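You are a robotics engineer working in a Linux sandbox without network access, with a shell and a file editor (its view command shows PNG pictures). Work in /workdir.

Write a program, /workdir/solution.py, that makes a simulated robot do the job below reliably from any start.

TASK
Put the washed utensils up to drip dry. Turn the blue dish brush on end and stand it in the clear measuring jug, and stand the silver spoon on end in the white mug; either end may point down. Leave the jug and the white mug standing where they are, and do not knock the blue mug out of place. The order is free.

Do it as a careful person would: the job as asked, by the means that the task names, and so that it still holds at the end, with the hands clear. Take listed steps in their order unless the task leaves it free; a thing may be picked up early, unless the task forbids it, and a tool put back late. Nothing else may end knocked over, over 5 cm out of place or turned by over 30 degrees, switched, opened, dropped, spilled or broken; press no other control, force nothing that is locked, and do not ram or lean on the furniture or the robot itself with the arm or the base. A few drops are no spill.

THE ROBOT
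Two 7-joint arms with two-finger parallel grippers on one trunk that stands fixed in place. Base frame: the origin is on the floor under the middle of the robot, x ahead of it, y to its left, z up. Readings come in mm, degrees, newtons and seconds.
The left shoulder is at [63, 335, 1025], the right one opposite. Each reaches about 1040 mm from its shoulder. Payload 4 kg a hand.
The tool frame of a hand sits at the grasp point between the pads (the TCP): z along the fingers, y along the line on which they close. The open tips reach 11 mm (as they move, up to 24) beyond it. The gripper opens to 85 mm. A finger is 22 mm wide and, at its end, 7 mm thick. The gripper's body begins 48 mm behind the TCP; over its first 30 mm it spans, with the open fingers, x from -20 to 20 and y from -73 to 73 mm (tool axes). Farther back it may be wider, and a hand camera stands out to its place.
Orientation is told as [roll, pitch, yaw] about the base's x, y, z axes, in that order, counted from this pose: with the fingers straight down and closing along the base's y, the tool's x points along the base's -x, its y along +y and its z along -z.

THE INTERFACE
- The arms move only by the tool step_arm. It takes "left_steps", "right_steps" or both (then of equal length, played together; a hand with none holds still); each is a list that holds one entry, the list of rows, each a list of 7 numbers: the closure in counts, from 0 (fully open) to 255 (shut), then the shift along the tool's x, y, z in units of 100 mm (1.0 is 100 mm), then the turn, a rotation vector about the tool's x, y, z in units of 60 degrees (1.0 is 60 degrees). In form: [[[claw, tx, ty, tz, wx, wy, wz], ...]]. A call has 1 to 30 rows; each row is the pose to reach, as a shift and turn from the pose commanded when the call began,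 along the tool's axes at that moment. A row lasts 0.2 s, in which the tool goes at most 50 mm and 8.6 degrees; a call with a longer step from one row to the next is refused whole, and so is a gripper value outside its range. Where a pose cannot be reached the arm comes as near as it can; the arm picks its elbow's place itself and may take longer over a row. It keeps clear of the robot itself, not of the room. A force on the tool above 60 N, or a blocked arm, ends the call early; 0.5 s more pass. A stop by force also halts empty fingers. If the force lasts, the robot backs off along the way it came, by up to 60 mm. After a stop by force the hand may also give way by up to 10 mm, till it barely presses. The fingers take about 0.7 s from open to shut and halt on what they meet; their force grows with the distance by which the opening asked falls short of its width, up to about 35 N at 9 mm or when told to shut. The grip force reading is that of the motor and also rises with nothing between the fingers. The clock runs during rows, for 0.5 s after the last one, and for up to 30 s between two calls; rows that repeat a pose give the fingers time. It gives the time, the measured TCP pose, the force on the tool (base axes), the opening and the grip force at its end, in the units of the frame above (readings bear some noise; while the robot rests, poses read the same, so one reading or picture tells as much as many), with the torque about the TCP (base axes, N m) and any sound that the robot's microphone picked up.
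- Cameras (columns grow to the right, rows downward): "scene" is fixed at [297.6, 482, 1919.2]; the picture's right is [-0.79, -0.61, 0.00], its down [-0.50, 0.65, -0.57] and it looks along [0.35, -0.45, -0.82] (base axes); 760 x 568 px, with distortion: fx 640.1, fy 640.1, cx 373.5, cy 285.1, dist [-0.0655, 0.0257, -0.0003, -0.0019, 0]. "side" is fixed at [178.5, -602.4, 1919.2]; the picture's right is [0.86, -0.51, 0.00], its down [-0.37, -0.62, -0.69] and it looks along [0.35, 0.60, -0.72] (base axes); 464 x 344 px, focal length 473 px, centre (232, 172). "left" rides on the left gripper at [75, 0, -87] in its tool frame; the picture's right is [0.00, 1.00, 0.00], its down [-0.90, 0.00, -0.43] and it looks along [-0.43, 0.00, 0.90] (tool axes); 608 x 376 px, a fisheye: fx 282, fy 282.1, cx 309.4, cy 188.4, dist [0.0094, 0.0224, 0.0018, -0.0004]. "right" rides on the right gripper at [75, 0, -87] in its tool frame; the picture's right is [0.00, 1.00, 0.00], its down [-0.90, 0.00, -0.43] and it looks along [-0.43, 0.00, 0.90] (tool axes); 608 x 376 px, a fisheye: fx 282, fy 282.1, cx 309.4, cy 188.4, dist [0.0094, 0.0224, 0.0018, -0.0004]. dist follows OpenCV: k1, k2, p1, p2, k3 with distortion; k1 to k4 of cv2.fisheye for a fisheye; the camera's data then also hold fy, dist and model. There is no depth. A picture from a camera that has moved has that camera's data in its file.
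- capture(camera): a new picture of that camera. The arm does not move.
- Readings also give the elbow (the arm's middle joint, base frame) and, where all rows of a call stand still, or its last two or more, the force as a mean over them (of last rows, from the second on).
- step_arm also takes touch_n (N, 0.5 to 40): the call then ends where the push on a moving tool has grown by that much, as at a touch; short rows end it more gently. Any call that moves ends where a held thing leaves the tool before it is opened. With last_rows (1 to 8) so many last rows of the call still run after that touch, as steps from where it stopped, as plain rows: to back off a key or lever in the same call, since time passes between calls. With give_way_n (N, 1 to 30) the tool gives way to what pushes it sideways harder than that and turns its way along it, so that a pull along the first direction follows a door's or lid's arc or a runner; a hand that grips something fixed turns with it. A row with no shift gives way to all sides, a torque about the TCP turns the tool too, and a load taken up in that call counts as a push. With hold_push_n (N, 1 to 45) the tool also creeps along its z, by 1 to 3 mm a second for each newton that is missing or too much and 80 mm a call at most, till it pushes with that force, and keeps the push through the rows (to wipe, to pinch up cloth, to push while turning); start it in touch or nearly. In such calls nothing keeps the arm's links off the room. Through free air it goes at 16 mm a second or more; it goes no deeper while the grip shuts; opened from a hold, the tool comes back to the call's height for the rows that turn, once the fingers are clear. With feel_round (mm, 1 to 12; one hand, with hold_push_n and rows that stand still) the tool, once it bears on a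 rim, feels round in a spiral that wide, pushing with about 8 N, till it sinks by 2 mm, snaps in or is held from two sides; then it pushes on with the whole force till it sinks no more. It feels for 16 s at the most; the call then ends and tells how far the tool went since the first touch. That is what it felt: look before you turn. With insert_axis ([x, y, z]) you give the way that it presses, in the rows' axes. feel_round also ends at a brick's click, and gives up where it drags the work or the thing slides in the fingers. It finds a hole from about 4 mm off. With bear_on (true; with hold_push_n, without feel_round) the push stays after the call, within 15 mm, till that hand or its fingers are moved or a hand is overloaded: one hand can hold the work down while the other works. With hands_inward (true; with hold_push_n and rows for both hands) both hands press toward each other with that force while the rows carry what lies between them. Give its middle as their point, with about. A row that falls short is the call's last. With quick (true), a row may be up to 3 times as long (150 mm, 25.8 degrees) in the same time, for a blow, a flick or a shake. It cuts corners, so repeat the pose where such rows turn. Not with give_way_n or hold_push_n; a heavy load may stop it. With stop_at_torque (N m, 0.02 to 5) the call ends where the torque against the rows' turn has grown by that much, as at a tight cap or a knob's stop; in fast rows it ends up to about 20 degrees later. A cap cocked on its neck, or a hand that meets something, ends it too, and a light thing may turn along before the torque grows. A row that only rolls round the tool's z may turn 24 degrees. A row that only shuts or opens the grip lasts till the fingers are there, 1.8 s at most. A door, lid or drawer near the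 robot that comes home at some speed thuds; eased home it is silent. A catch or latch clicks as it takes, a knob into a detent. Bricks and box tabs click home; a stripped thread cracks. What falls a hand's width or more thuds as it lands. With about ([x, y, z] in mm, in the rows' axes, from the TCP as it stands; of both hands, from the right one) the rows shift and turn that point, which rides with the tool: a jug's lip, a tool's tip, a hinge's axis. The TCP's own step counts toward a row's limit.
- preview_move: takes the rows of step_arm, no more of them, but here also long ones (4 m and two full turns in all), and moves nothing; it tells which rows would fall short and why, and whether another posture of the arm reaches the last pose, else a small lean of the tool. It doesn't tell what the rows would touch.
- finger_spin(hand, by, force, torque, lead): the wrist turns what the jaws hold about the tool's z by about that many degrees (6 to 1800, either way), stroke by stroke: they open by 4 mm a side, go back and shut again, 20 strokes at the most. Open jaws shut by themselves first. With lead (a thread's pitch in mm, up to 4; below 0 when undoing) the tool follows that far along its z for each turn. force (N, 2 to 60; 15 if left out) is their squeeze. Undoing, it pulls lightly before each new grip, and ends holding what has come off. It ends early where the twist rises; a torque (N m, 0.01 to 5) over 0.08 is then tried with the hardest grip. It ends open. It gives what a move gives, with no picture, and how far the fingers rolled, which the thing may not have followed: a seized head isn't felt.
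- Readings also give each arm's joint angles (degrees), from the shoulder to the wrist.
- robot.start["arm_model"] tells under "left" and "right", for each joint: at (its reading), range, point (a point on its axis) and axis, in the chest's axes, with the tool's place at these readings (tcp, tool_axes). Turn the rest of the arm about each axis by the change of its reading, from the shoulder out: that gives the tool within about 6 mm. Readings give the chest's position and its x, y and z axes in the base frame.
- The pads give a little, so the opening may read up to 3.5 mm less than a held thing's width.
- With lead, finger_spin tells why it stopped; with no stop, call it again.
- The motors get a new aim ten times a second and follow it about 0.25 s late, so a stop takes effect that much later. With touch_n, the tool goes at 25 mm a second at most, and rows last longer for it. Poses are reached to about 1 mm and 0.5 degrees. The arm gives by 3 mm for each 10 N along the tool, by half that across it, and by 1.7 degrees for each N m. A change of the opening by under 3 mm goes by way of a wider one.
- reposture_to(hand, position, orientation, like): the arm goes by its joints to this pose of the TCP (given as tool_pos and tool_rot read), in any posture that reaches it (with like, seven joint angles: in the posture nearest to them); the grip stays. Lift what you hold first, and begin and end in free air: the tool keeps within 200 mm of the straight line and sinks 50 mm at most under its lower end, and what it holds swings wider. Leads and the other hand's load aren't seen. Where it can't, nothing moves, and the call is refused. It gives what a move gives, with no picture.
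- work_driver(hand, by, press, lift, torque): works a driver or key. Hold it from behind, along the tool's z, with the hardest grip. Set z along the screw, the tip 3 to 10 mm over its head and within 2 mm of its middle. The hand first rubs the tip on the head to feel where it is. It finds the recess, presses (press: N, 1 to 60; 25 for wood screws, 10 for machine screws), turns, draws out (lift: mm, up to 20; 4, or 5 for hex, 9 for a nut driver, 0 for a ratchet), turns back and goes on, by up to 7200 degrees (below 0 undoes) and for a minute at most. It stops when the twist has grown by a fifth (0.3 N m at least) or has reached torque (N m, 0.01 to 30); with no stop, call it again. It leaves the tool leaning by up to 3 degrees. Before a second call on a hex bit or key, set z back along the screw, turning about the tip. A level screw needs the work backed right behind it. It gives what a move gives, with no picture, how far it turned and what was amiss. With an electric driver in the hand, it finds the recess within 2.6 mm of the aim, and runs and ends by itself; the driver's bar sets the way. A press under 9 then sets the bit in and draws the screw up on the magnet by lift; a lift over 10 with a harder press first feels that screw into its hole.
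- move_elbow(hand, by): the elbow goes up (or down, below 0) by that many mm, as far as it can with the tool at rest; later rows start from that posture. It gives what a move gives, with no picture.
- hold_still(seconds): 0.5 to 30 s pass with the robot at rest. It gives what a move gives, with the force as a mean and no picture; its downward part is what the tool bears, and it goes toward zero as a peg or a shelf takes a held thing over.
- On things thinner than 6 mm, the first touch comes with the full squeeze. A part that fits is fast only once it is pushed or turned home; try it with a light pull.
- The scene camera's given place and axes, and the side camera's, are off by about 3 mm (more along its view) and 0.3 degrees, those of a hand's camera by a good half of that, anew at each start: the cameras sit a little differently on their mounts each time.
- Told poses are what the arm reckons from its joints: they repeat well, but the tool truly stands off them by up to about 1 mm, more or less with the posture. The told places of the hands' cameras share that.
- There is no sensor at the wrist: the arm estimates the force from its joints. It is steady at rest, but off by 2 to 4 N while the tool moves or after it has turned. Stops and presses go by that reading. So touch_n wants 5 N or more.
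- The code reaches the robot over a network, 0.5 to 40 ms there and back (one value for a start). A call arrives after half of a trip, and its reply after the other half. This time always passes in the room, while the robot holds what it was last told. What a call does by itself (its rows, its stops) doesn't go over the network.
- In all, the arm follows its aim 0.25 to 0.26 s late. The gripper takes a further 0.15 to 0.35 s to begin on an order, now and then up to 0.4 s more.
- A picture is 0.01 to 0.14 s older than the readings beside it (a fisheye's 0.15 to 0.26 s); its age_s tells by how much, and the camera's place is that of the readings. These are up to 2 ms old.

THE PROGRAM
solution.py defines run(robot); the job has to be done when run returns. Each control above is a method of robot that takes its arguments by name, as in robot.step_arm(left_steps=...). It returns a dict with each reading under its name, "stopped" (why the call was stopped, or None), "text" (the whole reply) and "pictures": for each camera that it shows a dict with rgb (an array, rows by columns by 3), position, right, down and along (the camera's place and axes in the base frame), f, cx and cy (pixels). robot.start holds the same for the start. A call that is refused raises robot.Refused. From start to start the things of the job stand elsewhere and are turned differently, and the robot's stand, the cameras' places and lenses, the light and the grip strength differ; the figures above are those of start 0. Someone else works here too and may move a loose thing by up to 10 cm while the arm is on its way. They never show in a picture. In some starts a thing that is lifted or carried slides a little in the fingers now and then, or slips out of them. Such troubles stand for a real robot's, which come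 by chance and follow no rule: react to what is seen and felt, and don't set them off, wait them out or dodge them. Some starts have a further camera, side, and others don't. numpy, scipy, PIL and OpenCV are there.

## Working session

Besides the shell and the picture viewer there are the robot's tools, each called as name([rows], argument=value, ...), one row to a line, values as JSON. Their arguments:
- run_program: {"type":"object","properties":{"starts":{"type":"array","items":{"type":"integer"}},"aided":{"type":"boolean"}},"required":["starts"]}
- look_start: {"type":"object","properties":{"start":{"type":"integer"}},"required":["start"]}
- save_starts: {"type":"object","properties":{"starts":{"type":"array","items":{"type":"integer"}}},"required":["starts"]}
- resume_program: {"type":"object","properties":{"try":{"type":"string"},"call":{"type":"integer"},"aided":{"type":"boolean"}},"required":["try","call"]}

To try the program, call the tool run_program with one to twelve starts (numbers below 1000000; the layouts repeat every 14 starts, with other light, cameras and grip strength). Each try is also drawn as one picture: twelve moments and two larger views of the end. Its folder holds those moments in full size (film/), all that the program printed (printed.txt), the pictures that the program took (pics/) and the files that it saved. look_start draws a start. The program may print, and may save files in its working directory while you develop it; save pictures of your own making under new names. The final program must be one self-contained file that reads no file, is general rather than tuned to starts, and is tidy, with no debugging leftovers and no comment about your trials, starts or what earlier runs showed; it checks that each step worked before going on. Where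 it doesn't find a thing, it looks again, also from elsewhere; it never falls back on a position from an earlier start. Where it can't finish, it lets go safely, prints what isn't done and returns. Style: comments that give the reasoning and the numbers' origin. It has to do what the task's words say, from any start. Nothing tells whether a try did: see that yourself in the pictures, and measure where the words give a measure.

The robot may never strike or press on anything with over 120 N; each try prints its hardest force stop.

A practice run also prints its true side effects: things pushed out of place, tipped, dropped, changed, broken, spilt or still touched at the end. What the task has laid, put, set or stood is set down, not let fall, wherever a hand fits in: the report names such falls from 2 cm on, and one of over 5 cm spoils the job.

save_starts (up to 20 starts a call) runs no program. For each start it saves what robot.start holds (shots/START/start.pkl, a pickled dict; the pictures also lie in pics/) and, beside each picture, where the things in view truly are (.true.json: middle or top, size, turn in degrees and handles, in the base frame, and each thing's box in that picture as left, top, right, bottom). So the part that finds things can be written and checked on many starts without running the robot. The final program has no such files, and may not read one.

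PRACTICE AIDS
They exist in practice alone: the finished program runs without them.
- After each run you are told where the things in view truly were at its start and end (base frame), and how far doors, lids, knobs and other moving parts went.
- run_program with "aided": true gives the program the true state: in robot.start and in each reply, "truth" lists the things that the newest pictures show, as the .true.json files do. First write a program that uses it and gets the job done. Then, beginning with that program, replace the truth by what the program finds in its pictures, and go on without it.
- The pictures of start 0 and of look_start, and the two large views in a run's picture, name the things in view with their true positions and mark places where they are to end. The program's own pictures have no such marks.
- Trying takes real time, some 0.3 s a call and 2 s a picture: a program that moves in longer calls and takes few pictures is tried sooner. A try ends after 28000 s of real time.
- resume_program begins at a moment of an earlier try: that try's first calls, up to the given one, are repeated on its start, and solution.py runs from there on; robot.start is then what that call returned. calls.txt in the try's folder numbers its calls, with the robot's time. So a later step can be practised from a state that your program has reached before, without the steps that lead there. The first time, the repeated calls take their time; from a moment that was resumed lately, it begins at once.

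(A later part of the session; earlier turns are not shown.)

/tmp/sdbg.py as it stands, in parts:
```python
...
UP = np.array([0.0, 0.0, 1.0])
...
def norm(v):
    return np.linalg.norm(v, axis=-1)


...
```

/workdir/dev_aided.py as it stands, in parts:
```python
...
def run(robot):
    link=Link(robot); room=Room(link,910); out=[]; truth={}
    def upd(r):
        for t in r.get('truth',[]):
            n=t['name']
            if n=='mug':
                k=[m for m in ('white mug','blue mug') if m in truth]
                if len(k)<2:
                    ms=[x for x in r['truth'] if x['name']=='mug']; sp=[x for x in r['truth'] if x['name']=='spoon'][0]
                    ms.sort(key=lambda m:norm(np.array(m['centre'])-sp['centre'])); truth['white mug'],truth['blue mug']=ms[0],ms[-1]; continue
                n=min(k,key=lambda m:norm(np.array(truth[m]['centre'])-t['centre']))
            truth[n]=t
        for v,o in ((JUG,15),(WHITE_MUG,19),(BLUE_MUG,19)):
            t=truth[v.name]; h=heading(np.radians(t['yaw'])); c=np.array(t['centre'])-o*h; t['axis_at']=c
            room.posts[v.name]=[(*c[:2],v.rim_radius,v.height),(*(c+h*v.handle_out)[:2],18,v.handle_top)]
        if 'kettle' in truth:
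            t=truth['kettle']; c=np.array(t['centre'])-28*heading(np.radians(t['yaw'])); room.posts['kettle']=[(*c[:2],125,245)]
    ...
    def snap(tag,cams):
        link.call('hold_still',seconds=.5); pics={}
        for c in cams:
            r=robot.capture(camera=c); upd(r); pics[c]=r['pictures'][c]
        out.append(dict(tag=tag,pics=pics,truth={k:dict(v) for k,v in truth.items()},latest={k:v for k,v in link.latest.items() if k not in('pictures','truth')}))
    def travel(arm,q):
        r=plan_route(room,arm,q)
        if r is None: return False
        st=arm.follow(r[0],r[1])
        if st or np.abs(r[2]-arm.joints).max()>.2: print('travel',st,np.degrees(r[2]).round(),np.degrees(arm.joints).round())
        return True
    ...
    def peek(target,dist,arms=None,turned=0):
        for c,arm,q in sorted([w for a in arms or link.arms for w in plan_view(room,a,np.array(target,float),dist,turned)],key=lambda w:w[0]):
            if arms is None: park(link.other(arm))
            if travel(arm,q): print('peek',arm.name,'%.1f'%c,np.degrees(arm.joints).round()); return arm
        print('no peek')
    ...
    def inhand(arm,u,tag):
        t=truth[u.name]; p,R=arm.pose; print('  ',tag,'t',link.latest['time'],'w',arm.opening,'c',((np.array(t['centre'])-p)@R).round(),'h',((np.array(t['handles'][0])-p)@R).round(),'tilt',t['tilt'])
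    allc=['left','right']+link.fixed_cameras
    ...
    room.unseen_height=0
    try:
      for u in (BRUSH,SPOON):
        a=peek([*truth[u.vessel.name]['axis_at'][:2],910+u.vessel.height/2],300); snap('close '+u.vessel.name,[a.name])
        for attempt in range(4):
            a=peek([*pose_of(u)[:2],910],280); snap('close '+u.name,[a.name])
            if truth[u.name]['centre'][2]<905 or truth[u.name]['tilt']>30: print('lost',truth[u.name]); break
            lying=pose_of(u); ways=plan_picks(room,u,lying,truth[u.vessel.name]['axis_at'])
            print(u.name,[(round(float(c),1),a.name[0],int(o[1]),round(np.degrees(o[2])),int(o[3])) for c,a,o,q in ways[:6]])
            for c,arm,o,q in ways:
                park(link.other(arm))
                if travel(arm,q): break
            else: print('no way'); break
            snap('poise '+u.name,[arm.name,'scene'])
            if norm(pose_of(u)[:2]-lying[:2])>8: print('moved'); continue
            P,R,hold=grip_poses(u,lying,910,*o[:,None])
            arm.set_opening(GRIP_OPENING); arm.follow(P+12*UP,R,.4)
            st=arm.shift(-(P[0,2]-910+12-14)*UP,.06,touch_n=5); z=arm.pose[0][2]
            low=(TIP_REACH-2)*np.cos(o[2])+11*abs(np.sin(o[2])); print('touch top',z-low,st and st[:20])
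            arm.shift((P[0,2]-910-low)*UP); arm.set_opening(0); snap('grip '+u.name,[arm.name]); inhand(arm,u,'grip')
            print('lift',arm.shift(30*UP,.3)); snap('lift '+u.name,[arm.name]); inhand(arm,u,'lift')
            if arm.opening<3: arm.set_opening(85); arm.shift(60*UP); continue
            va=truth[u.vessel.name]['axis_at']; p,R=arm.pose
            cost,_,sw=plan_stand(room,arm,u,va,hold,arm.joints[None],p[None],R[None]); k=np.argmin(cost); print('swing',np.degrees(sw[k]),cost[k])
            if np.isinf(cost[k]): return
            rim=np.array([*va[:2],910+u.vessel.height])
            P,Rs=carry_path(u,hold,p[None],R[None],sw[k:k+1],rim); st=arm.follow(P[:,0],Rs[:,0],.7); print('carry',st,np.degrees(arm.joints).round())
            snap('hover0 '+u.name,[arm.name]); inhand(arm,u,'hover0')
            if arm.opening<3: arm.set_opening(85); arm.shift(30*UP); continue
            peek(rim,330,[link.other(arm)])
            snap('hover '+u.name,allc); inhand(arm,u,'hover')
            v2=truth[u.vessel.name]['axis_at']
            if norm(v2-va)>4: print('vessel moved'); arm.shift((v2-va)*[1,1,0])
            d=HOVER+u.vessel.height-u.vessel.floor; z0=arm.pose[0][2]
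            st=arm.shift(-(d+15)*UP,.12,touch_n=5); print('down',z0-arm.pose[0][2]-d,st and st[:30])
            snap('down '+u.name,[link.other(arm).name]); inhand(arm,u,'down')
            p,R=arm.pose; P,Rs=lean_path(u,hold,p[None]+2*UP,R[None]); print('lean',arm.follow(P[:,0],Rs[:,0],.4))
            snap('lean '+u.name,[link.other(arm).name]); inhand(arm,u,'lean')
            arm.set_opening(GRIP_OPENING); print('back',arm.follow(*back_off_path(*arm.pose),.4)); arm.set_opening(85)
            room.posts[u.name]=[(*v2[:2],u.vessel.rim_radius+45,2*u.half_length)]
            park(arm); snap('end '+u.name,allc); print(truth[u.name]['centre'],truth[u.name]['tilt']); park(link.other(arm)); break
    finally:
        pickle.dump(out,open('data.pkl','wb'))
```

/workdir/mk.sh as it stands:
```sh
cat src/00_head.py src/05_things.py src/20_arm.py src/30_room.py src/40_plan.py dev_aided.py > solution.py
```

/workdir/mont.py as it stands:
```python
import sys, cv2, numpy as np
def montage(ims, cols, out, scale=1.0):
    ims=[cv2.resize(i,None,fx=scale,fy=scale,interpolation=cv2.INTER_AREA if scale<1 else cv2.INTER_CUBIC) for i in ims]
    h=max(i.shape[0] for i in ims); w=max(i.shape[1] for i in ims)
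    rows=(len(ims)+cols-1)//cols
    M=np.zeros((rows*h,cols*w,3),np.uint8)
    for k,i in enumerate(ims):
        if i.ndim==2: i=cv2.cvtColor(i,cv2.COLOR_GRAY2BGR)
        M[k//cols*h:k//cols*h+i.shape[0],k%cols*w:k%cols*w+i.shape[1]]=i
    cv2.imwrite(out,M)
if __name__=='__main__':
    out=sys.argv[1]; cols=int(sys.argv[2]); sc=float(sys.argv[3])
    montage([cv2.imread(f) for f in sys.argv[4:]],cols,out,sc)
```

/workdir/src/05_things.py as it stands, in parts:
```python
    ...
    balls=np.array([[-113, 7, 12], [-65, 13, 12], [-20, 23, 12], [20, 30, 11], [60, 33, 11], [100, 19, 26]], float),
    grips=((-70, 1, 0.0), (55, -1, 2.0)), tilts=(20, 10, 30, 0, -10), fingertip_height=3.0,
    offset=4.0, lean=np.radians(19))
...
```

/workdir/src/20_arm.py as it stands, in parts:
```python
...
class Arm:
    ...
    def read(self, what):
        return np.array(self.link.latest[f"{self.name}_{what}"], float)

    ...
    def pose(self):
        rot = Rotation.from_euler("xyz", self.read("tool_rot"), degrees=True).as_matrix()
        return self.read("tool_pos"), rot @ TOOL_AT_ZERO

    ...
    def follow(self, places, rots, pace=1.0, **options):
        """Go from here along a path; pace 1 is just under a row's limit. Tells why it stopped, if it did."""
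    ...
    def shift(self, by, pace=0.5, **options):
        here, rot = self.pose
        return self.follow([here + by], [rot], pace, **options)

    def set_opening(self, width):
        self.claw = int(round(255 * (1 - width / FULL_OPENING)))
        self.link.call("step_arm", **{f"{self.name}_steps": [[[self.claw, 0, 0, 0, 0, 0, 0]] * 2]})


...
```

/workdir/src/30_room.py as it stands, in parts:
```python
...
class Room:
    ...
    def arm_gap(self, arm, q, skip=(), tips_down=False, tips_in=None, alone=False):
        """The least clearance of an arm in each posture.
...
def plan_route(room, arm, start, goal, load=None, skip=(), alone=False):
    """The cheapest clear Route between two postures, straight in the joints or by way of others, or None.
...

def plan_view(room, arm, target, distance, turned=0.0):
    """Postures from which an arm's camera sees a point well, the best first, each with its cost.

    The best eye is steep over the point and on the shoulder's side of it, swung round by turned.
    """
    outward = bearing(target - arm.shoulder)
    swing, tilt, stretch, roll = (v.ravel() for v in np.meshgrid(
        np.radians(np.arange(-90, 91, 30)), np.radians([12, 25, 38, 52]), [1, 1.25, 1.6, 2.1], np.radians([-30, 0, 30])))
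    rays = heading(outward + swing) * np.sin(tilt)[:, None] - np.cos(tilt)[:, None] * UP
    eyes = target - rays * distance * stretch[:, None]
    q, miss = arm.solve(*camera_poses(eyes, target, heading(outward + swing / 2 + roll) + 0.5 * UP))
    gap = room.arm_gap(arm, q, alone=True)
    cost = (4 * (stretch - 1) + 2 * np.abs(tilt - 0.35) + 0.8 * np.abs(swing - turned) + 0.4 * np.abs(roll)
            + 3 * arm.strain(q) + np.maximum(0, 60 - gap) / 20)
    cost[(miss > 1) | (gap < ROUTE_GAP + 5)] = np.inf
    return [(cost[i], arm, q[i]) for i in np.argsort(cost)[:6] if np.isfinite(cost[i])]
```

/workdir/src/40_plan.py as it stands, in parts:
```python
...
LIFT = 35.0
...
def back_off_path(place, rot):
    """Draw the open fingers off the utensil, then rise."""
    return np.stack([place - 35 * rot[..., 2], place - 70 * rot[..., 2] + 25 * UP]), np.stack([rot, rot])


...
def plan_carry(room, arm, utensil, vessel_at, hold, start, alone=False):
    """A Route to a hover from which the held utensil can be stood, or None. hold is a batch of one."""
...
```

```bash
cd /workdir; python3 - <<'E'
s=open('src/05_things.py').read()
s=s.replace("grips=((-70, 1, 0.0), (55, -1, 2.0)), tilts=(20, 10, 30, 0, -10)","grips=((-70, 1, 0.0), (-92, 1, 1.0), (55, -1, 1.5)), tilts=(20, 10, 30, 0, -10, -20)")
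open('src/05_things.py','w').write(s)
s=open('dev_aided.py').read()
s=s.replace("""r=plan_route(room,arm,q)
        if r is None: return False
        st=arm.follow(r[0],r[1])
        if st or np.abs(r[2]-arm.joints).max()>.2: print('travel',st,np.degrees(r[2]).round(),np.degrees(arm.joints).round())""","""r=plan_route(room,arm,arm.joints,q)
        if r is None: return False
        st=arm.follow(r.places,r.rots)
        if st or np.abs(r.end-arm.joints).max()>.2: print('travel',st,np.degrees(r.end).round(),np.degrees(arm.joints).round())""")
s=s.replace("""[(round(float(c),1),a.name[0],int(o[1]),round(np.degrees(o[2])),int(o[3])) for c,a,o,q in ways[:6]])
            for c,arm,o,q in ways:
""","""[(round(float(c),1),a.name[0],int(o[0]),round(np.degrees(o[2])),int(o[3])) for c,a,o,q,h,ql in ways[:3]])
            for c,arm,o,q,h,ql in ways:
                if plan_carry(room,arm,u,truth[u.vessel.name]['axis_at'],h,ql,True) is None: continue
""")
a=s.index("            cost,_,sw=plan_stand"); b=s.index("            snap('hover0")
s=s[:a]+"""            route=plan_carry(room,arm,u,va,hold,arm.joints)
            if route is None: print('no carry'); return
            rim=np.array([*va[:2],910+u.vessel.height])
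            st=arm.follow(route.places,route.rots,.7); print('carry',st and st[:100])
"""+s[b:]
s=s.replace("arm.shift(30*UP,.3)","arm.shift(LIFT*UP,.3)").replace("print('peek',arm.name,'%.1f'%c,np.degrees(arm.joints).round()); return arm","return arm")
s=s.replace("if arm.opening<3: arm.set_opening(85); arm.shift(30*UP); continue","if st or arm.opening<3: arm.set_opening(85); arm.shift(30*UP); continue")
open('dev_aided.py','w').write(s)
E
sh mk.sh; python3 t3.py | grep dish
```

```text
0 dish  0.2s 1 6.4re-1t10s-1/8.1 0.5s
1 dish  0.7s 22 2.4re-1t20s-1/4.3 2.8re-1t10s-1/4.5 3.2re-1t20s1/5.3 3.5le1t20s-1/4.6 3.6le1t10s-1/4.9 2.4s
2 dish  0.4s 5 3.3re-1t20s-1/5.2 3.6re-1t10s-1/4.6 5.2le1t10s-1/99.0 5.7le1t0s-1/5.0 6.5re-1t10s1/7.7 2.2s
3 dish  0.7s 7 2.3re1t10s-1/4.7 3.7re1t10s-1/4.8 3.7re1t0s-1/4.7 4.2re1t0s-1/6.1 5.6re-1t0s-1/6.7 3.0s
4 dish  0.4s 3 3.2re-1t10s-1/4.8 5.9re-1t0s-1/7.1 8.2re-1t10s1/9.9 1.3s
5 dish  0.5s 15 1.3re1t20s-1/5.1 1.4re1t20s1/5.3 1.7re1t10s-1/5.3 2.1re1t30s-1/4.7 2.3re1t20s-1/5.0 2.2s
6 dish  0.5s 5 3.1re-1t20s-1/5.0 3.2re-1t10s-1/4.6 6.1re-1t10s1/7.6 6.4re-1t0s-1/6.6 6.7le1t0s-1/5.6 2.8s
7 dish  0.6s 4 4.1re1t0s-1/4.8 4.1re1t10s-1/99.0 4.3re1t0s-1/6.2 5.8re1t-10s-1/6.7 2.3s
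8 dish  0.5s 13 4.0re1t20s-1/7.2 4.7re1t10s1/8.1 4.7re1t10s-1/7.4 5.2le1t20s1/8.4 5.4re1t20s1/9.0 1.8s
9 dish  0.3s 8 2.5le1t10s-1/5.1 3.7le1t0s-1/5.0 4.1le1t10s-1/5.2 4.2le1t0s-1/6.4 5.5le1t-10s-1/7.1 1.8s
10 dish  0.7s 2 5.2re1t0s-1/7.1 5.9re1t-10s-1/7.1 1.4s
11 dish  0.4s 9 1.5le1t20s-1/4.9 2.1le1t20s1/5.6 2.2le1t10s-1/5.1 2.5le1t20s-1/4.8 3.1le1t10s-1/5.1 2.3s
12 dish  0.5s 8 3.5re-1t10s-1/4.7 3.9re1t10s-1/5.2 4.5re1t0s-1/5.2 4.7re1t0s-1/6.5 6.0re-1t0s-1/6.5 2.6s
13 dish  0.3s 0 0.3s
```

run_program(starts=[1,5], aided=true)

```text
start 1: the program ran to its end; ended at 177 s after 116 calls; force stops 0; side effects: none; picture: runs/012_start1/film.png
truly, at the start (base frame, mm): dish brush middle [639.0, -120.0, 930.0], turned -90.0 degrees; measuring jug middle [808.0, -64.0, 982.0], turned -28.0 degrees; spoon middle [544.0, -182.0, 919.0], turned 69.0 degrees; mug middle [523.0, 36.0, 957.0], turned -69.0 degrees; mug middle [595.0, 183.0, 957.0], turned 9.0 degrees
truly, at the end (base frame, mm): dish brush middle [825.0, -47.0, 1018.0], turned 13.0 degrees; measuring jug middle [807.0, -64.0, 982.0], turned -28.0 degrees; spoon middle [552.0, 45.0, 1000.0], turned 170.0 degrees; mug middle [523.0, 36.0, 957.0], turned -69.0 degrees; mug middle [595.0, 183.0, 957.0], turned 9.0 degrees
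truly, parts that move: kettle lid turns from 0 (shut) to 82 (open) degrees: -0 at the start, -0 to -0 on the way, -0 at the end; kettle switch turns from 0 (shut) to 14 (open) degrees: 0 at the start, 0 to 0 on the way, 0 at the end; top sink unit drawer slides from 0 (shut) to 475 (open) mm: 0 at the start, 0 to 0 on the way, 0 at the end
dish brush [(2.4, 'r', 55, 20, -1), (2.8, 'r', 55, 10, -1), (3.2, 'r', 55, 20, 1)]
touch top 909.9645407661276 stopped in row 11 (r
   grip t 69.1 w 18.4 c [-48.  -0.  30.] h [-107.   -0.   59.] tilt 2
lift None
   lift t 71.3 w 18.4 c [-48.  -1.  31.] h [-107.    0.   58.] tilt 2
carry None
   hover0 t 78.6 w 18.4 c [-48.   1.  32.] h [-107.    3.   59.] tilt 82
   hover t 84.3 w 18.4 c [-48.   1.  32.] h [-107.    3.   59.] tilt 82
down 3.400000000000091 stopped in row 17 (right hand)
   down t 93.9 w 18.4 c [-48.   1.  31.] h [-107.    3.   58.] tilt 82
lean None
   lean t 96.9 w 18.4 c [-48.   1.  31.] h [-107.    3.   59.] tilt 63
back None
[825.0, -47.0, 1018.0] 48
spoon [(1.7, 'r', -32, 12, 1), (1.9, 'r', -32, 12, -1), (2.1, 'r', -32, 22, 1)]
touch top 910.0937241848609 stopped in row 8 (ri
   grip t 142.7 w 10.4 c [32.  0. 24.] h [ 5.  1. 20.] tilt 0
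lift None
   lift t 144.9 w 10.4 c [31.  0. 24.] h [ 6.  1. 19.] tilt 0
carry None
   hover0 t 152.5 w 10.4 c [32. -1. 26.] h [ 7. -1. 20.] tilt 93
no peek
   hover t 154.7 w 10.4 c [32. -1. 26.] h [ 7. -1. 20.] tilt 93
down 2.6000000000001364 stopped in row 25 (right hand)
   down t 161.5 w 10.4 c [32. -1. 25.] h [ 6. -1. 20.] tilt 93
lean None
   lean t 164.9 w 10.4 c [32. -1. 25.] h [ 6. -1. 20.] tilt 71
back None
[552.0, 45.0, 1000.0] 63

start 5: the program ran to its end; ended at 178 s after 130 calls; force stops 0; side effects: none; picture: runs/012_start5/film.png
truly, at the start (base frame, mm): dish brush middle [646.0, -9.0, 930.0], turned 91.0 degrees; measuring jug middle [805.0, -11.0, 982.0], turned 75.0 degrees; spoon middle [539.0, -107.0, 919.0], turned 77.0 degrees; mug middle [520.0, 81.0, 957.0], turned 160.0 degrees; mug middle [562.0, 345.0, 957.0], turned 4.0 degrees
truly, at the end (base frame, mm): dish brush middle [837.0, -31.0, 1034.0], turned 173.0 degrees; measuring jug middle [805.0, -11.0, 982.0], turned 75.0 degrees; spoon middle [562.0, 65.0, 993.0], turned 163.0 degrees; mug middle [520.0, 81.0, 957.0], turned 160.0 degrees; mug middle [562.0, 345.0, 957.0], turned 4.0 degrees
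truly, parts that move: kettle lid turns from 0 (shut) to 82 (open) degrees: -0 at the start, -0 to -0 on the way, -0 at the end; kettle switch turns from 0 (shut) to 14 (open) degrees: 0 at the start, 0 to 0 on the way, 0 at the end; top sink unit drawer slides from 0 (shut) to 475 (open) mm: 0 at the start, 0 to 0 on the way, 0 at the end; tap spout turns from 0 (shut) to 60 (open) degrees: 0 at the start, 0 to 0 on the way, 0 at the end; second sink unit drawer slides from 0 (shut) to 475 (open) mm: 0 at the start, 0 to 0 on the way, 0 at the end
travel None [ 34.  12.  -3.  66.  23.  72. -33.] [ 48.  12.  18.  66.  16.  70. -28.]
dish brush [(1.3, 'r', -70, 20, -1), (1.4, 'r', -70, 20, 1), (1.7, 'r', -70, 10, -1)]
touch top 910.3645407661276 stopped in row 8 (ri
   grip t 54.9 w 24.8 c [-69.   1.  35.] h [-5.  1. 20.] tilt 0
lift None
   lift t 57.0 w 0.0 c [-54.  -0.  67.] h [10. -2. 51.] tilt 0
dish brush [(1.3, 'r', -70, 20, -1), (1.4, 'r', -70, 20, 1), (1.7, 'r', -70, 10, -1)]
touch top 910.1645407661276 stopped in row 9 (ri
   grip t 79.7 w 24.8 c [-69.   1.  35.] h [-6.  0. 20.] tilt 0
lift None
   lift t 81.8 w 24.8 c [-69.   1.  36.] h [-6. -0. 19.] tilt 0
carry None
   hover0 t 89.6 w 24.8 c [-69.   1.  36.] h [-6.  0. 19.] tilt 92
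no peek
   hover t 91.8 w 24.8 c [-69.   1.  36.] h [-6.  0. 19.] tilt 92
down 3.7000000000000455 stopped in row 17 (right hand)
   down t 101.3 w 24.8 c [-69.   1.  36.] h [-5.  0. 19.] tilt 92
lean None
   lean t 104.3 w 24.8 c [-69.   1.  35.] h [-6. -0. 20.] tilt 73
back None
[837.0, -31.0, 1034.0] 66
spoon [(1.8, 'r', -32, 12, -1), (1.8, 'r', -32, 12, 1), (2.0, 'r', -32, 22, 1)]
touch top 910.393724184861 stopped in row 8 (ri
   grip t 145.8 w 10.4 c [-32.   0.  24.] h [-6.  0. 19.] tilt 1
lift None
   lift t 147.9 w 10.4 c [-32.   0.  24.] h [-6.  0. 19.] tilt 1
carry None
   hover0 t 155.3 w 10.4 c [-30.   1.  26.] h [-5.  1. 20.] tilt 94
no peek
   hover t 157.5 w 10.4 c [-30.   1.  26.] h [-5.  1. 19.] tilt 94
down 4.400000000000091 stopped in row 25 (right hand)
   down t 164.2 w 10.4 c [-30.   0.  25.] h [-5. -0. 19.] tilt 94
lean None
   lean t 167.3 w 10.4 c [-30.   1.  25.] h [-4.  1. 20.] tilt 72
back None
[562.0, 65.0, 993.0] 55
```

```bash
cd /workdir; ls runs/012_start1/film; python3 - <<'E'
import pickle,cv2
from mont import montage
ims=[]
for r in ('012_start1','012_start5'):
    D=pickle.load(open(f'runs/{r}/data.pkl','rb'))
    for d in D:
        if d['tag']=='end spoon': ims+=[d['pics']['scene']['rgb'][100:476,100:708,::-1],d['pics']['left']['rgb'][...,::-1]]
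        if d['tag']=='hover0 spoon': ims+=[d['pics']['right']['rgb'][...,::-1]]
montage(ims,3,'v/a.png')
E
```

```text
00_0s.png
01_18s.png
02_32s.png
03_55s.png
04_71s.png
05_83s.png
06_99s.png
07_109s.png
08_133s.png
09_151s.png
10_164s.png
11_177s.png
```

View /workdir/v/a.png

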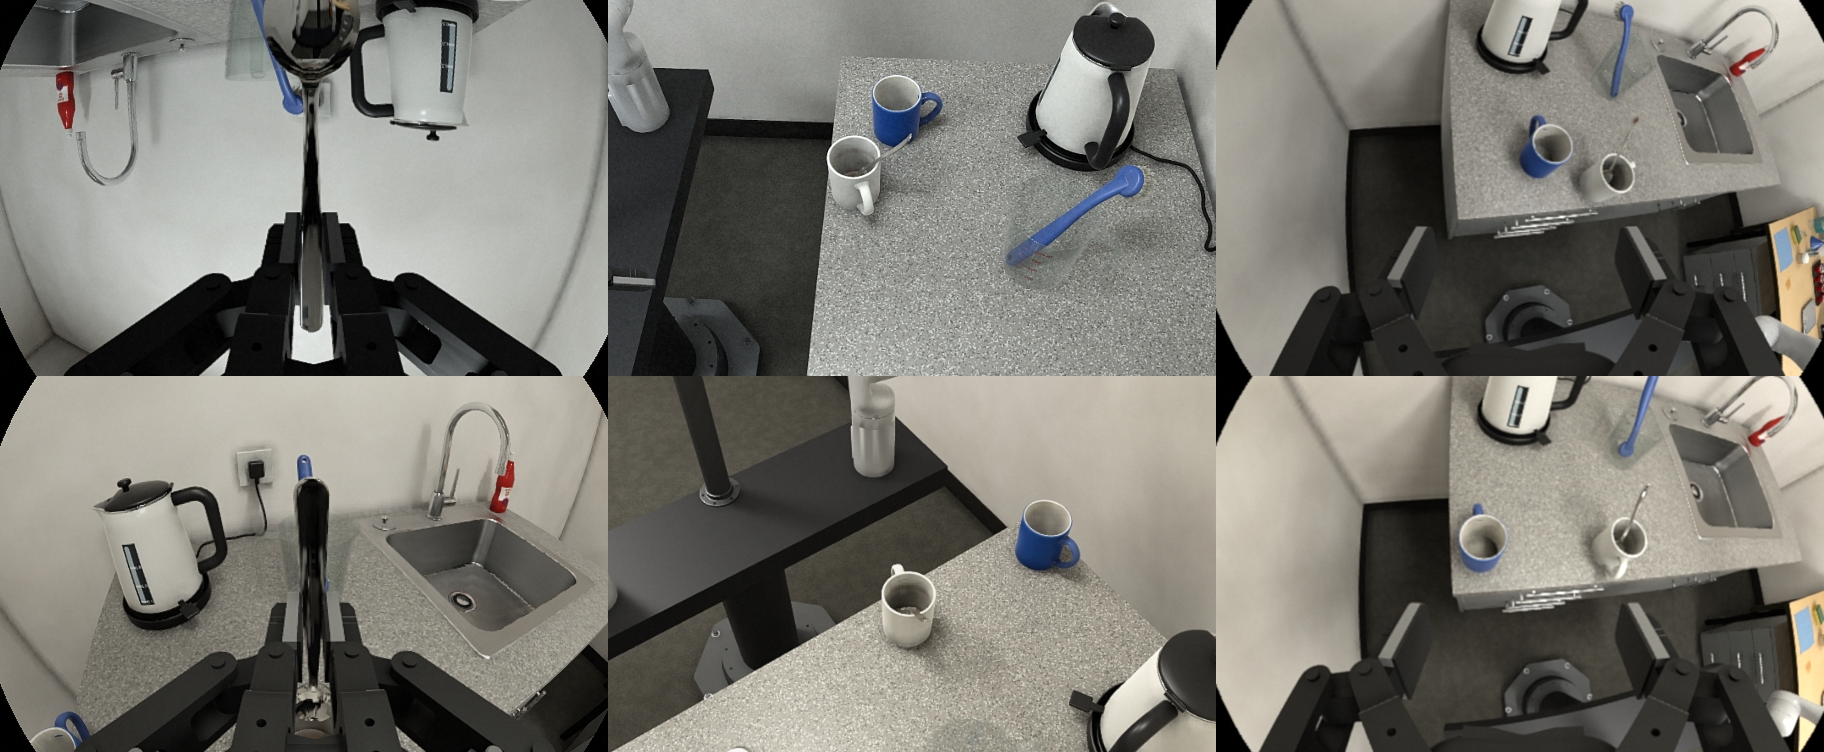

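```bash
cd /workdir; python3 - <<'E'
s=open('src/30_room.py').read()
s=s.replace("def plan_view(room, arm, target, distance, turned=0.0):","def plan_view(room, arm, target, distance, turned=0.0, alone=True):").replace("gap = room.arm_gap(arm, q, alone=True)","gap = room.arm_gap(arm, q, alone=alone)")
open('src/30_room.py','w').write(s)
s=open('dev_aided.py').read()
s=s.replace("plan_view(room,a,np.array(target,float),dist,turned)","plan_view(room,a,np.array(target,float),dist,turned,arms is None)")
s=s.replace("            truth[n]=t\n","""            if n in truth and n in('dish brush','spoon','white mug','blue mug','measuring jug','kettle') and n!=busy[0] and norm(np.array(t['centre'])-truth[n]['centre'])>6: print('MOVED',n,truth[n]['centre'],t['centre'],link.latest['time'],out[-1]['tag'] if out else '')
            truth[n]=t
""").replace("out=[]; truth={}","out=[]; truth={}; busy=[None]")
s=s.replace("            P,R,hold=grip_poses","            busy[0]=u.name; P,R,hold=grip_poses")
s=s.replace("print('touch top',z-low,st and st[:20])","print('touch top',z-low) if abs(z-low-910)>1 else 0")
s=s.replace("print('lift',arm.shift(LIFT*UP,.3));","st=arm.shift(LIFT*UP,.3); st and print('lift',st);")
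s=s.replace("print('carry',st and st[:100])","st and print('carry',st[:200])").replace("print('lean',arm.follow(P[:,0],Rs[:,0],.4))","st=arm.follow(P[:,0],Rs[:,0],.4); st and print('lean',st)").replace("print('back',arm.follow(*back_off_path(*arm.pose),.4))","st=arm.follow(*back_off_path(*arm.pose),.4); st and print('back',st)")
s=s.replace("print('down',z0-arm.pose[0][2]-d,st and st[:30])","print('down %.1f'%(z0-arm.pose[0][2]-d),bool(st))")
s=s.replace("""t=truth[u.name]; p,R=arm.pose; print('  ',tag,'t',link.latest['time'],'w',arm.opening,'c',((np.array(t['centre'])-p)@R).round(),'h',((np.array(t['handles'][0])-p)@R).round(),'tilt',t['tilt'])""",
"""t=truth[u.name]; p,R=arm.pose; c=(np.array(t['centre'])-p)@R
        if tag=='grip' or norm(c-prev[0])>3.5: print('  ',tag,'t',link.latest['time'],'w',arm.opening,'c',c.round(),'h',((np.array(t['handles'][0])-p)@R).round(),'tilt',t['tilt'])
        prev[0]=c""").replace("busy=[None]","busy=[None]; prev=[0]")
s=s.replace("for c,a,o,q,h,ql in ways[:3]]","for c,a,o,q,h,ql in ways[:1]]")
open('dev_aided.py','w').write(s)
E
sh mk.sh; cat > rep.sh <<'E'
for d in runs/$1_start*; do echo "== $d"; cat $d/printed.txt | cut -c1-${2:-220}; done
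E
```

```text
(no output)
```

run_program(starts=[14,16,17,18,20,21,22,23], aided=true)

```text
start 14: the program ran to its end; ended at 217 s after 141 calls; force stops 0; side effects: none; picture: runs/013_start14/film.png
truly, at the start (base frame, mm): dish brush middle [774.0, -145.0, 930.0], turned -151.0 degrees; measuring jug middle [835.0, 17.0, 982.0], turned 180.0 degrees; spoon middle [516.0, -35.0, 919.0], turned -66.0 degrees; mug middle [590.0, 177.0, 957.0], turned -60.0 degrees; mug middle [614.0, 316.0, 957.0], turned -18.0 degrees
truly, at the end (base frame, mm): dish brush middle [876.0, 33.0, 1017.0], turned 32.0 degrees; measuring jug middle [835.0, 16.0, 982.0], turned 178.0 degrees; spoon middle [602.0, 210.0, 993.0], turned -147.0 degrees; mug middle [590.0, 177.0, 957.0], turned -60.0 degrees; mug middle [614.0, 316.0, 957.0], turned -18.0 degrees
truly, parts that move: kettle lid turns from 0 (shut) to 82 (open) degrees: -0 at the start, -0 to -0 on the way, -0 at the end; kettle switch turns from 0 (shut) to 14 (open) degrees: 0 at the start, 0 to 0 on the way, 0 at the end; top sink unit drawer slides from 0 (shut) to 475 (open) mm: 0 at the start, 0 to 0 on the way, 0 at the end; tap spout turns from 0 (shut) to 60 (open) degrees: 0 at the start, 0 to 0 on the way, 0 at the end; second sink unit drawer slides from 0 (shut) to 475 (open) mm: 0 at the start, 0 to 0 on the way, 0 at the end
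dish brush [(4.9, 'r', 55, 10, -1)]
   grip t 65.8 w 17.9 c [-52.  -1.  22.] h [-115.   -0.   40.] tilt 1
   lift t 68.0 w 0.0 c [-43.   1.  56.] h [-106.    1.   74.] tilt 0
dish brush [(4.9, 'r', 55, 10, -1)]
   grip t 104.0 w 17.9 c [-51.  -0.  21.] h [-114.    1.   39.] tilt 1
   hover0 t 117.5 w 17.2 c [-44.  -1.  19.] h [-107.   -0.   36.] tilt 81
down 11.8 False
[876.0, 33.0, 1017.0] 47
spoon [(1.5, 'l', -32, 12, 1)]
   grip t 177.2 w 10.5 c [32. -0. 24.] h [ 6.  0. 20.] tilt 0
down 5.3 True
[602.0, 210.0, 993.0] 55

start 16: the program ran to its end; ended at 175 s after 116 calls; force stops 0; side effects: none; picture: runs/013_start16/film.png
truly, at the start (base frame, mm): dish brush middle [648.0, 58.0, 930.0], turned -82.0 degrees; measuring jug middle [859.0, -160.0, 982.0], turned -104.0 degrees; spoon middle [538.0, -262.0, 919.0], turned 88.0 degrees; mug middle [522.0, 68.0, 957.0], turned 54.0 degrees; mug middle [533.0, 224.0, 957.0], turned -90.0 degrees
truly, at the end (base frame, mm): dish brush middle [895.0, -142.0, 1018.0], turned 11.0 degrees; measuring jug middle [860.0, -160.0, 982.0], turned -104.0 degrees; spoon middle [537.0, 49.0, 993.0], turned 172.0 degrees; mug middle [521.0, 68.0, 957.0], turned 54.0 degrees; mug middle [533.0, 224.0, 957.0], turned -90.0 degrees
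truly, parts that move: kettle lid turns from 0 (shut) to 82 (open) degrees: -0 at the start, -0 to -0 on the way, -0 at the end; kettle switch turns from 0 (shut) to 14 (open) degrees: 0 at the start, 0 to 0 on the way, 0 at the end; tap spout turns from 0 (shut) to 60 (open) degrees: 0 at the start, 0 to 0 on the way, 0 at the end; top sink unit drawer slides from 0 (shut) to 475 (open) mm: 0 at the start, 0 to 0 on the way, 0 at the end
travel None [ 47.  17.  12.  60.  16.  72. -27.] [ 61.  18.  35.  60.   5.  71. -21.]
dish brush [(3.3, 'r', 55, 20, -1)]
   grip t 58.2 w 18.3 c [-47.  -1.  31.] h [-106.    0.   60.] tilt 3
down 3.2 True
[895.0, -142.0, 1018.0] 48
spoon [(1.9, 'r', -32, 12, 1)]
touch top 913.1937241848609
   grip t 132.2 w 10.5 c [31.  1. 27.] h [ 5.  1. 22.] tilt 1
down 2.7 True
[537.0, 49.0, 993.0] 55

start 17: the program ran to its end; ended at 198 s after 125 calls; force stops 0; side effects: none; picture: runs/013_start17/film.png
truly, at the start (base frame, mm): dish brush middle [616.0, -120.0, 930.0], turned -90.0 degrees; measuring jug middle [946.0, -172.0, 982.0], turned -64.0 degrees; spoon middle [541.0, -235.0, 919.0], turned 88.0 degrees; mug middle [519.0, 133.0, 957.0], turned -102.0 degrees; mug middle [561.0, 300.0, 957.0], turned 10.0 degrees
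truly, at the end (base frame, mm): dish brush middle [970.0, -162.0, 1018.0], turned -8.0 degrees; measuring jug middle [945.0, -171.0, 982.0], turned -64.0 degrees; spoon middle [550.0, 150.0, 993.0], turned 176.0 degrees; mug middle [519.0, 133.0, 957.0], turned -102.0 degrees; mug middle [561.0, 300.0, 957.0], turned 10.0 degrees; kettle switch middle [794.0, 142.0, 948.0], turned to 0.0 degrees (shut 0.0, open 14.0); top sink unit drawer middle [718.0, 87.0, 779.0], slid to 0.0 (shut 0.0, open 475.0); kettle lid middle [891.0, 194.0, 1125.0], turned to -0.0 degrees (shut 0.0, open 82.0); kettle middle [890.0, 166.0, 1024.0], turned -90.0 degrees
truly, parts that move: kettle lid turns from 0 (shut) to 82 (open) degrees: -0 at the start, -0 to -0 on the way, -0 at the end; kettle switch turns from 0 (shut) to 14 (open) degrees: 0 at the start, 0 to 0 on the way, 0 at the end; tap spout turns from 0 (shut) to 60 (open) degrees: 0 at the start, 0 to 0 on the way, 0 at the end; tap lever turns from 0 (shut) to 40 (open) degrees: -0 at the start, -0 to -0 on the way, -0 at the end; top sink unit drawer slides from 0 (shut) to 475 (open) mm: 0 at the start, 0 to 0 on the way, 0 at the end
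dish brush [(2.3, 'r', -70, 10, -1)]
MOVED dish brush [616.0, -120.0, 930.0] [688.0, -110.0, 930.0] 58.9 close dish brush
moved
dish brush [(6.1, 'r', 55, 0, -1)]
   grip t 88.2 w 18.0 c [-55.  -1.  13.] h [-120.    0.   19.] tilt 0
down 4.5 True
[970.0, -162.0, 1018.0] 48
spoon [(1.8, 'r', -32, 12, 1)]
touch top 913.1937241848609
   grip t 164.5 w 10.4 c [31. -0. 27.] h [ 4. -0. 21.] tilt 1
down 2.3 True
no park right [4.65430555e-13]
[550.0, 150.0, 993.0] 55

start 18: the program ran to its end; ended at 168 s after 116 calls; force stops 0; side effects: none; picture: runs/013_start18/film.png
truly, at the start (base frame, mm): dish brush middle [662.0, -77.0, 930.0], turned -93.0 degrees; measuring jug middle [859.0, -78.0, 982.0], turned 160.0 degrees; spoon middle [548.0, -177.0, 919.0], turned 98.0 degrees; mug middle [552.0, 60.0, 957.0], turned -60.0 degrees; mug middle [612.0, 283.0, 957.0], turned -107.0 degrees
truly, at the end (base frame, mm): dish brush middle [906.0, -83.0, 1017.0], turned 7.0 degrees; measuring jug middle [859.0, -79.0, 982.0], turned 160.0 degrees; spoon middle [569.0, 71.0, 993.0], turned 172.0 degrees; mug middle [552.0, 60.0, 957.0], turned -60.0 degrees; mug middle [612.0, 283.0, 957.0], turned -107.0 degrees
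truly, parts that move: kettle lid turns from 0 (shut) to 82 (open) degrees: -0 at the start, -0 to -0 on the way, -0 at the end; kettle switch turns from 0 (shut) to 14 (open) degrees: 0 at the start, 0 to 0 on the way, 0 at the end; tap spout turns from 0 (shut) to 60 (open) degrees: 0 at the start, 0 to 0 on the way, 0 at the end; top sink unit drawer slides from 0 (shut) to 475 (open) mm: 0 at the start, 0 to 0 on the way, 0 at the end; second sink unit drawer slides from 0 (shut) to 475 (open) mm: 0 at the start, 0 to 0 on the way, 0 at the end
dish brush [(3.2, 'r', 55, 10, -1)]
   grip t 57.1 w 18.4 c [-52.  -1.  22.] h [-115.   -0.   41.] tilt 3
down 4.0 True
[906.0, -83.0, 1017.0] 47
spoon [(1.8, 'r', -32, 12, 1)]
   grip t 130.4 w 10.5 c [32. -0. 25.] h [ 6. -0. 20.] tilt 0
down 1.6 True
[569.0, 71.0, 993.0] 55

start 20: the program ran to its end; ended at 192 s after 134 calls; force stops 0; side effects: none; picture: runs/013_start20/film.png
truly, at the start (base frame, mm): dish brush middle [680.0, -39.0, 930.0], turned -90.0 degrees; measuring jug middle [861.0, -175.0, 982.0], turned -106.0 degrees; spoon middle [528.0, -68.0, 919.0], turned 111.0 degrees; mug middle [546.0, 128.0, 957.0], turned 168.0 degrees; mug middle [581.0, 265.0, 957.0], turned -46.0 degrees
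truly, at the end (base frame, mm): dish brush middle [897.0, -157.0, 1018.0], turned 11.0 degrees; measuring jug middle [861.0, -176.0, 982.0], turned -106.0 degrees; spoon middle [588.0, 116.0, 992.0], turned 160.0 degrees; mug middle [546.0, 128.0, 957.0], turned 168.0 degrees; mug middle [581.0, 265.0, 957.0], turned -46.0 degrees
truly, parts that move: kettle lid turns from 0 (shut) to 82 (open) degrees: -0 at the start, -0 to -0 on the way, -0 at the end; kettle switch turns from 0 (shut) to 14 (open) degrees: 0 at the start, 0 to 0 on the way, 0 at the end; tap spout turns from 0 (shut) to 60 (open) degrees: 0 at the start, 0 to 0 on the way, 0 at the end; top sink unit drawer slides from 0 (shut) to 475 (open) mm: 0 at the start, 0 to 0 on the way, 0 at the end
dish brush [(3.1, 'r', 55, 20, -1)]
   grip t 55.4 w 18.5 c [-47.  -1.  31.] h [-106.    0.   60.] tilt 3
down 4.0 True
[897.0, -157.0, 1018.0] 47
spoon [(1.8, 'r', -32, 12, -1)]
   grip t 129.4 w 0.0 c [-58. -85.  30.] h [-32. -84.  24.] tilt 14
   lift t 131.6 w 0.0 c [-51. -85.  65.] h [-25. -85.  59.] tilt 14
spoon [(1.9, 'r', -32, 12, -1)]
   grip t 153.2 w 10.6 c [-31.  -0.  24.] h [-5.  0. 19.] tilt 13
down 4.1 True
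[588.0, 116.0, 992.0] 55

start 21: the program ran to its end; ended at 140 s after 84 calls; force stops 0; side effects: none; picture: runs/013_start21/film.png
truly, at the start (base frame, mm): dish brush middle [641.0, -120.0, 930.0], turned -90.0 degrees; measuring jug middle [983.0, -173.0, 982.0], turned -72.0 degrees; spoon middle [516.0, -198.0, 919.0], turned 85.0 degrees; mug middle [558.0, 133.0, 957.0], turned 27.0 degrees; mug middle [580.0, 257.0, 957.0], turned -9.0 degrees
truly, at the end (base frame, mm): dish brush middle [715.0, -116.0, 930.0], turned -94.0 degrees; measuring jug middle [983.0, -173.0, 982.0], turned -72.0 degrees; spoon middle [569.0, 123.0, 992.0], turned 176.0 degrees; mug middle [558.0, 133.0, 957.0], turned 27.0 degrees; mug middle [580.0, 257.0, 957.0], turned -9.0 degrees; kettle switch middle [794.0, 142.0, 948.0], turned to 0.0 degrees (shut 0.0, open 14.0); kettle lid middle [891.0, 194.0, 1125.0], turned to -0.0 degrees (shut 0.0, open 82.0); top sink unit drawer middle [718.0, 87.0, 779.0], slid to 0.0 (shut 0.0, open 475.0); kettle middle [890.0, 166.0, 1024.0], turned -90.0 degrees; kettle base middle [890.0, 198.0, 921.0], turned -90.0 degrees
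truly, parts that move: kettle lid turns from 0 (shut) to 82 (open) degrees: -0 at the start, -0 to -0 on the way, -0 at the end; kettle switch turns from 0 (shut) to 14 (open) degrees: 0 at the start, 0 to 0 on the way, 0 at the end; tap spout turns from 0 (shut) to 60 (open) degrees: 0 at the start, 0 to 0 on the way, 0 at the end; top sink unit drawer slides from 0 (shut) to 475 (open) mm: 0 at the start, 0 to 0 on the way, 0 at the end; second sink unit drawer slides from 0 (shut) to 475 (open) mm: 0 at the start, 0 to 0 on the way, 0 at the end
dish brush [(4.1, 'r', -92, 0, -1)]
MOVED dish brush [641.0, -120.0, 930.0] [715.0, -116.0, 930.0] 60.6 close dish brush
moved
dish brush []
no way
spoon [(1.7, 'r', -32, 12, 1)]
   grip t 105.8 w 10.4 c [31.  0. 25.] h [ 6.  0. 21.] tilt 0
down 2.3 True
no park right [5.59547569e-13]
[569.0, 123.0, 992.0] 55

start 22: the program ran to its end; ended at 219 s after 146 calls; force stops 0; side effects: none; picture: runs/013_start22/film.png
truly, at the start (base frame, mm): dish brush middle [754.0, -107.0, 930.0], turned -13.0 degrees; measuring jug middle [835.0, 29.0, 982.0], turned 180.0 degrees; spoon middle [534.0, -125.0, 919.0], turned -124.0 degrees; mug middle [517.0, 179.0, 957.0], turned -72.0 degrees; mug middle [567.0, 360.0, 957.0], turned 4.0 degrees
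truly, at the end (base frame, mm): dish brush middle [822.0, 9.0, 1024.0], turned 34.0 degrees; measuring jug middle [836.0, 29.0, 982.0], turned 180.0 degrees; spoon middle [504.0, 222.0, 993.0], turned -70.0 degrees; mug middle [517.0, 179.0, 957.0], turned -72.0 degrees; mug middle [567.0, 360.0, 957.0], turned 4.0 degrees
truly, parts that move: kettle lid turns from 0 (shut) to 82 (open) degrees: -0 at the start, -0 to -0 on the way, -0 at the end; kettle switch turns from 0 (shut) to 14 (open) degrees: 0 at the start, 0 to 0 on the way, 0 at the end; tap spout turns from 0 (shut) to 60 (open) degrees: 0 at the start, 0 to 0 on the way, 0 at the end; top sink unit drawer slides from 0 (shut) to 475 (open) mm: 0 at the start, 0 to 0 on the way, 0 at the end; second sink unit drawer slides from 0 (shut) to 475 (open) mm: 0 at the start, 0 to 0 on the way, 0 at the end
travel None [ 41.  19.  13.  56.  14.  72. -26.] [ 48.  20.  25.  56.   8.  72. -23.]
dish brush [(1.7, 'r', -70, 20, -1)]
MOVED dish brush [754.0, -107.0, 930.0] [835.0, -121.0, 930.0] 62.0 close dish brush
moved
dish brush [(2.1, 'r', -70, 20, -1)]
   grip t 84.8 w 24.8 c [-69.   1.  34.] h [-5. -0. 18.] tilt 1
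   hover0 t 95.5 w 24.8 c [-64.   2.  44.] h [-4.  1. 19.] tilt 100
down -113.5 True
lean the arm fell short
[822.0, 9.0, 1024.0] 118
spoon [(2.2, 'r', -32, 12, -1)]
   grip t 151.5 w 10.4 c [-32.   0.  25.] h [-6.  1. 20.] tilt 2
   lift t 153.7 w 0.0 c [-22.   1.  58.] h [ 4.  1. 54.] tilt 0
spoon [(2.2, 'r', -32, 12, -1)]
   grip t 182.6 w 10.4 c [-31.   1.  25.] h [-5.  1. 20.] tilt 1
   hover0 t 192.5 w 10.4 c [-28.   1.  28.] h [-3.  1. 20.] tilt 98
down 6.6 True
[504.0, 222.0, 993.0] 55

start 23: the program ran to its end; ended at 155 s after 114 calls; force stops 0; side effects: none; picture: runs/013_start23/film.png
truly, at the start (base frame, mm): dish brush middle [567.0, 377.0, 930.0], turned 177.0 degrees; measuring jug middle [695.0, 723.0, 982.0], turned 171.0 degrees; spoon middle [635.0, 202.0, 919.0], turned 12.0 degrees; mug middle [456.0, 256.0, 957.0], turned 69.0 degrees; mug middle [308.0, 318.0, 957.0], turned 153.0 degrees; kettle lid middle [355.0, 591.0, 1125.0], turned to -0.0 degrees (shut 0.0, open 82.0); kettle middle [383.0, 590.0, 1024.0], turned 0.0 degrees; kettle switch middle [407.0, 493.0, 948.0], turned to 0.0 degrees (shut 0.0, open 14.0); kettle base middle [352.0, 590.0, 921.0], turned 0.0 degrees
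truly, at the end (base frame, mm): dish brush middle [751.0, 712.0, 1022.0], turned 165.0 degrees; measuring jug middle [696.0, 723.0, 982.0], turned 170.0 degrees; spoon middle [438.0, 263.0, 992.0], turned -65.0 degrees; mug middle [456.0, 256.0, 957.0], turned 69.0 degrees; mug middle [308.0, 318.0, 957.0], turned 153.0 degrees; kettle lid middle [355.0, 591.0, 1125.0], turned to -0.0 degrees (shut 0.0, open 82.0); kettle middle [383.0, 590.0, 1024.0], turned 0.0 degrees; kettle switch middle [407.0, 493.0, 948.0], turned to 0.0 degrees (shut 0.0, open 14.0); kettle base middle [352.0, 590.0, 921.0], turned 0.0 degrees
truly, parts that move: kettle lid turns from 0 (shut) to 82 (open) degrees: -0 at the start, -0 to -0 on the way, -0 at the end; kettle switch turns from 0 (shut) to 14 (open) degrees: 0 at the start, 0 to 0 on the way, 0 at the end; tap spout turns from 0 (shut) to 60 (open) degrees: 0 at the start, 0 to 0 on the way, 0 at the end; top sink unit drawer slides from 0 (shut) to 475 (open) mm: 0 at the start, 0 to 0 on the way, 0 at the end; second sink unit drawer slides from 0 (shut) to 475 (open) mm: 0 at the start, 0 to 0 on the way, 0 at the end
travel None [-18. -10. -20.  87.  21.  73. -37.] [-39. -11. -36.  87.  15.  71. -31.]
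dish brush [(2.6, 'l', -70, 10, -1)]
   grip t 70.3 w 24.8 c [-70.  -0.  21.] h [-4.  0. 16.] tilt 0
no peek
down -154.5 True
back the arm fell short
[751.0, 712.0, 1022.0] 119
spoon [(1.9, 'r', -32, 22, 1)]
   grip t 117.2 w 10.4 c [30. -1. 31.] h [ 5. -1. 22.] tilt 0
down 3.6 True
[438.0, 263.0, 992.0] 55
```

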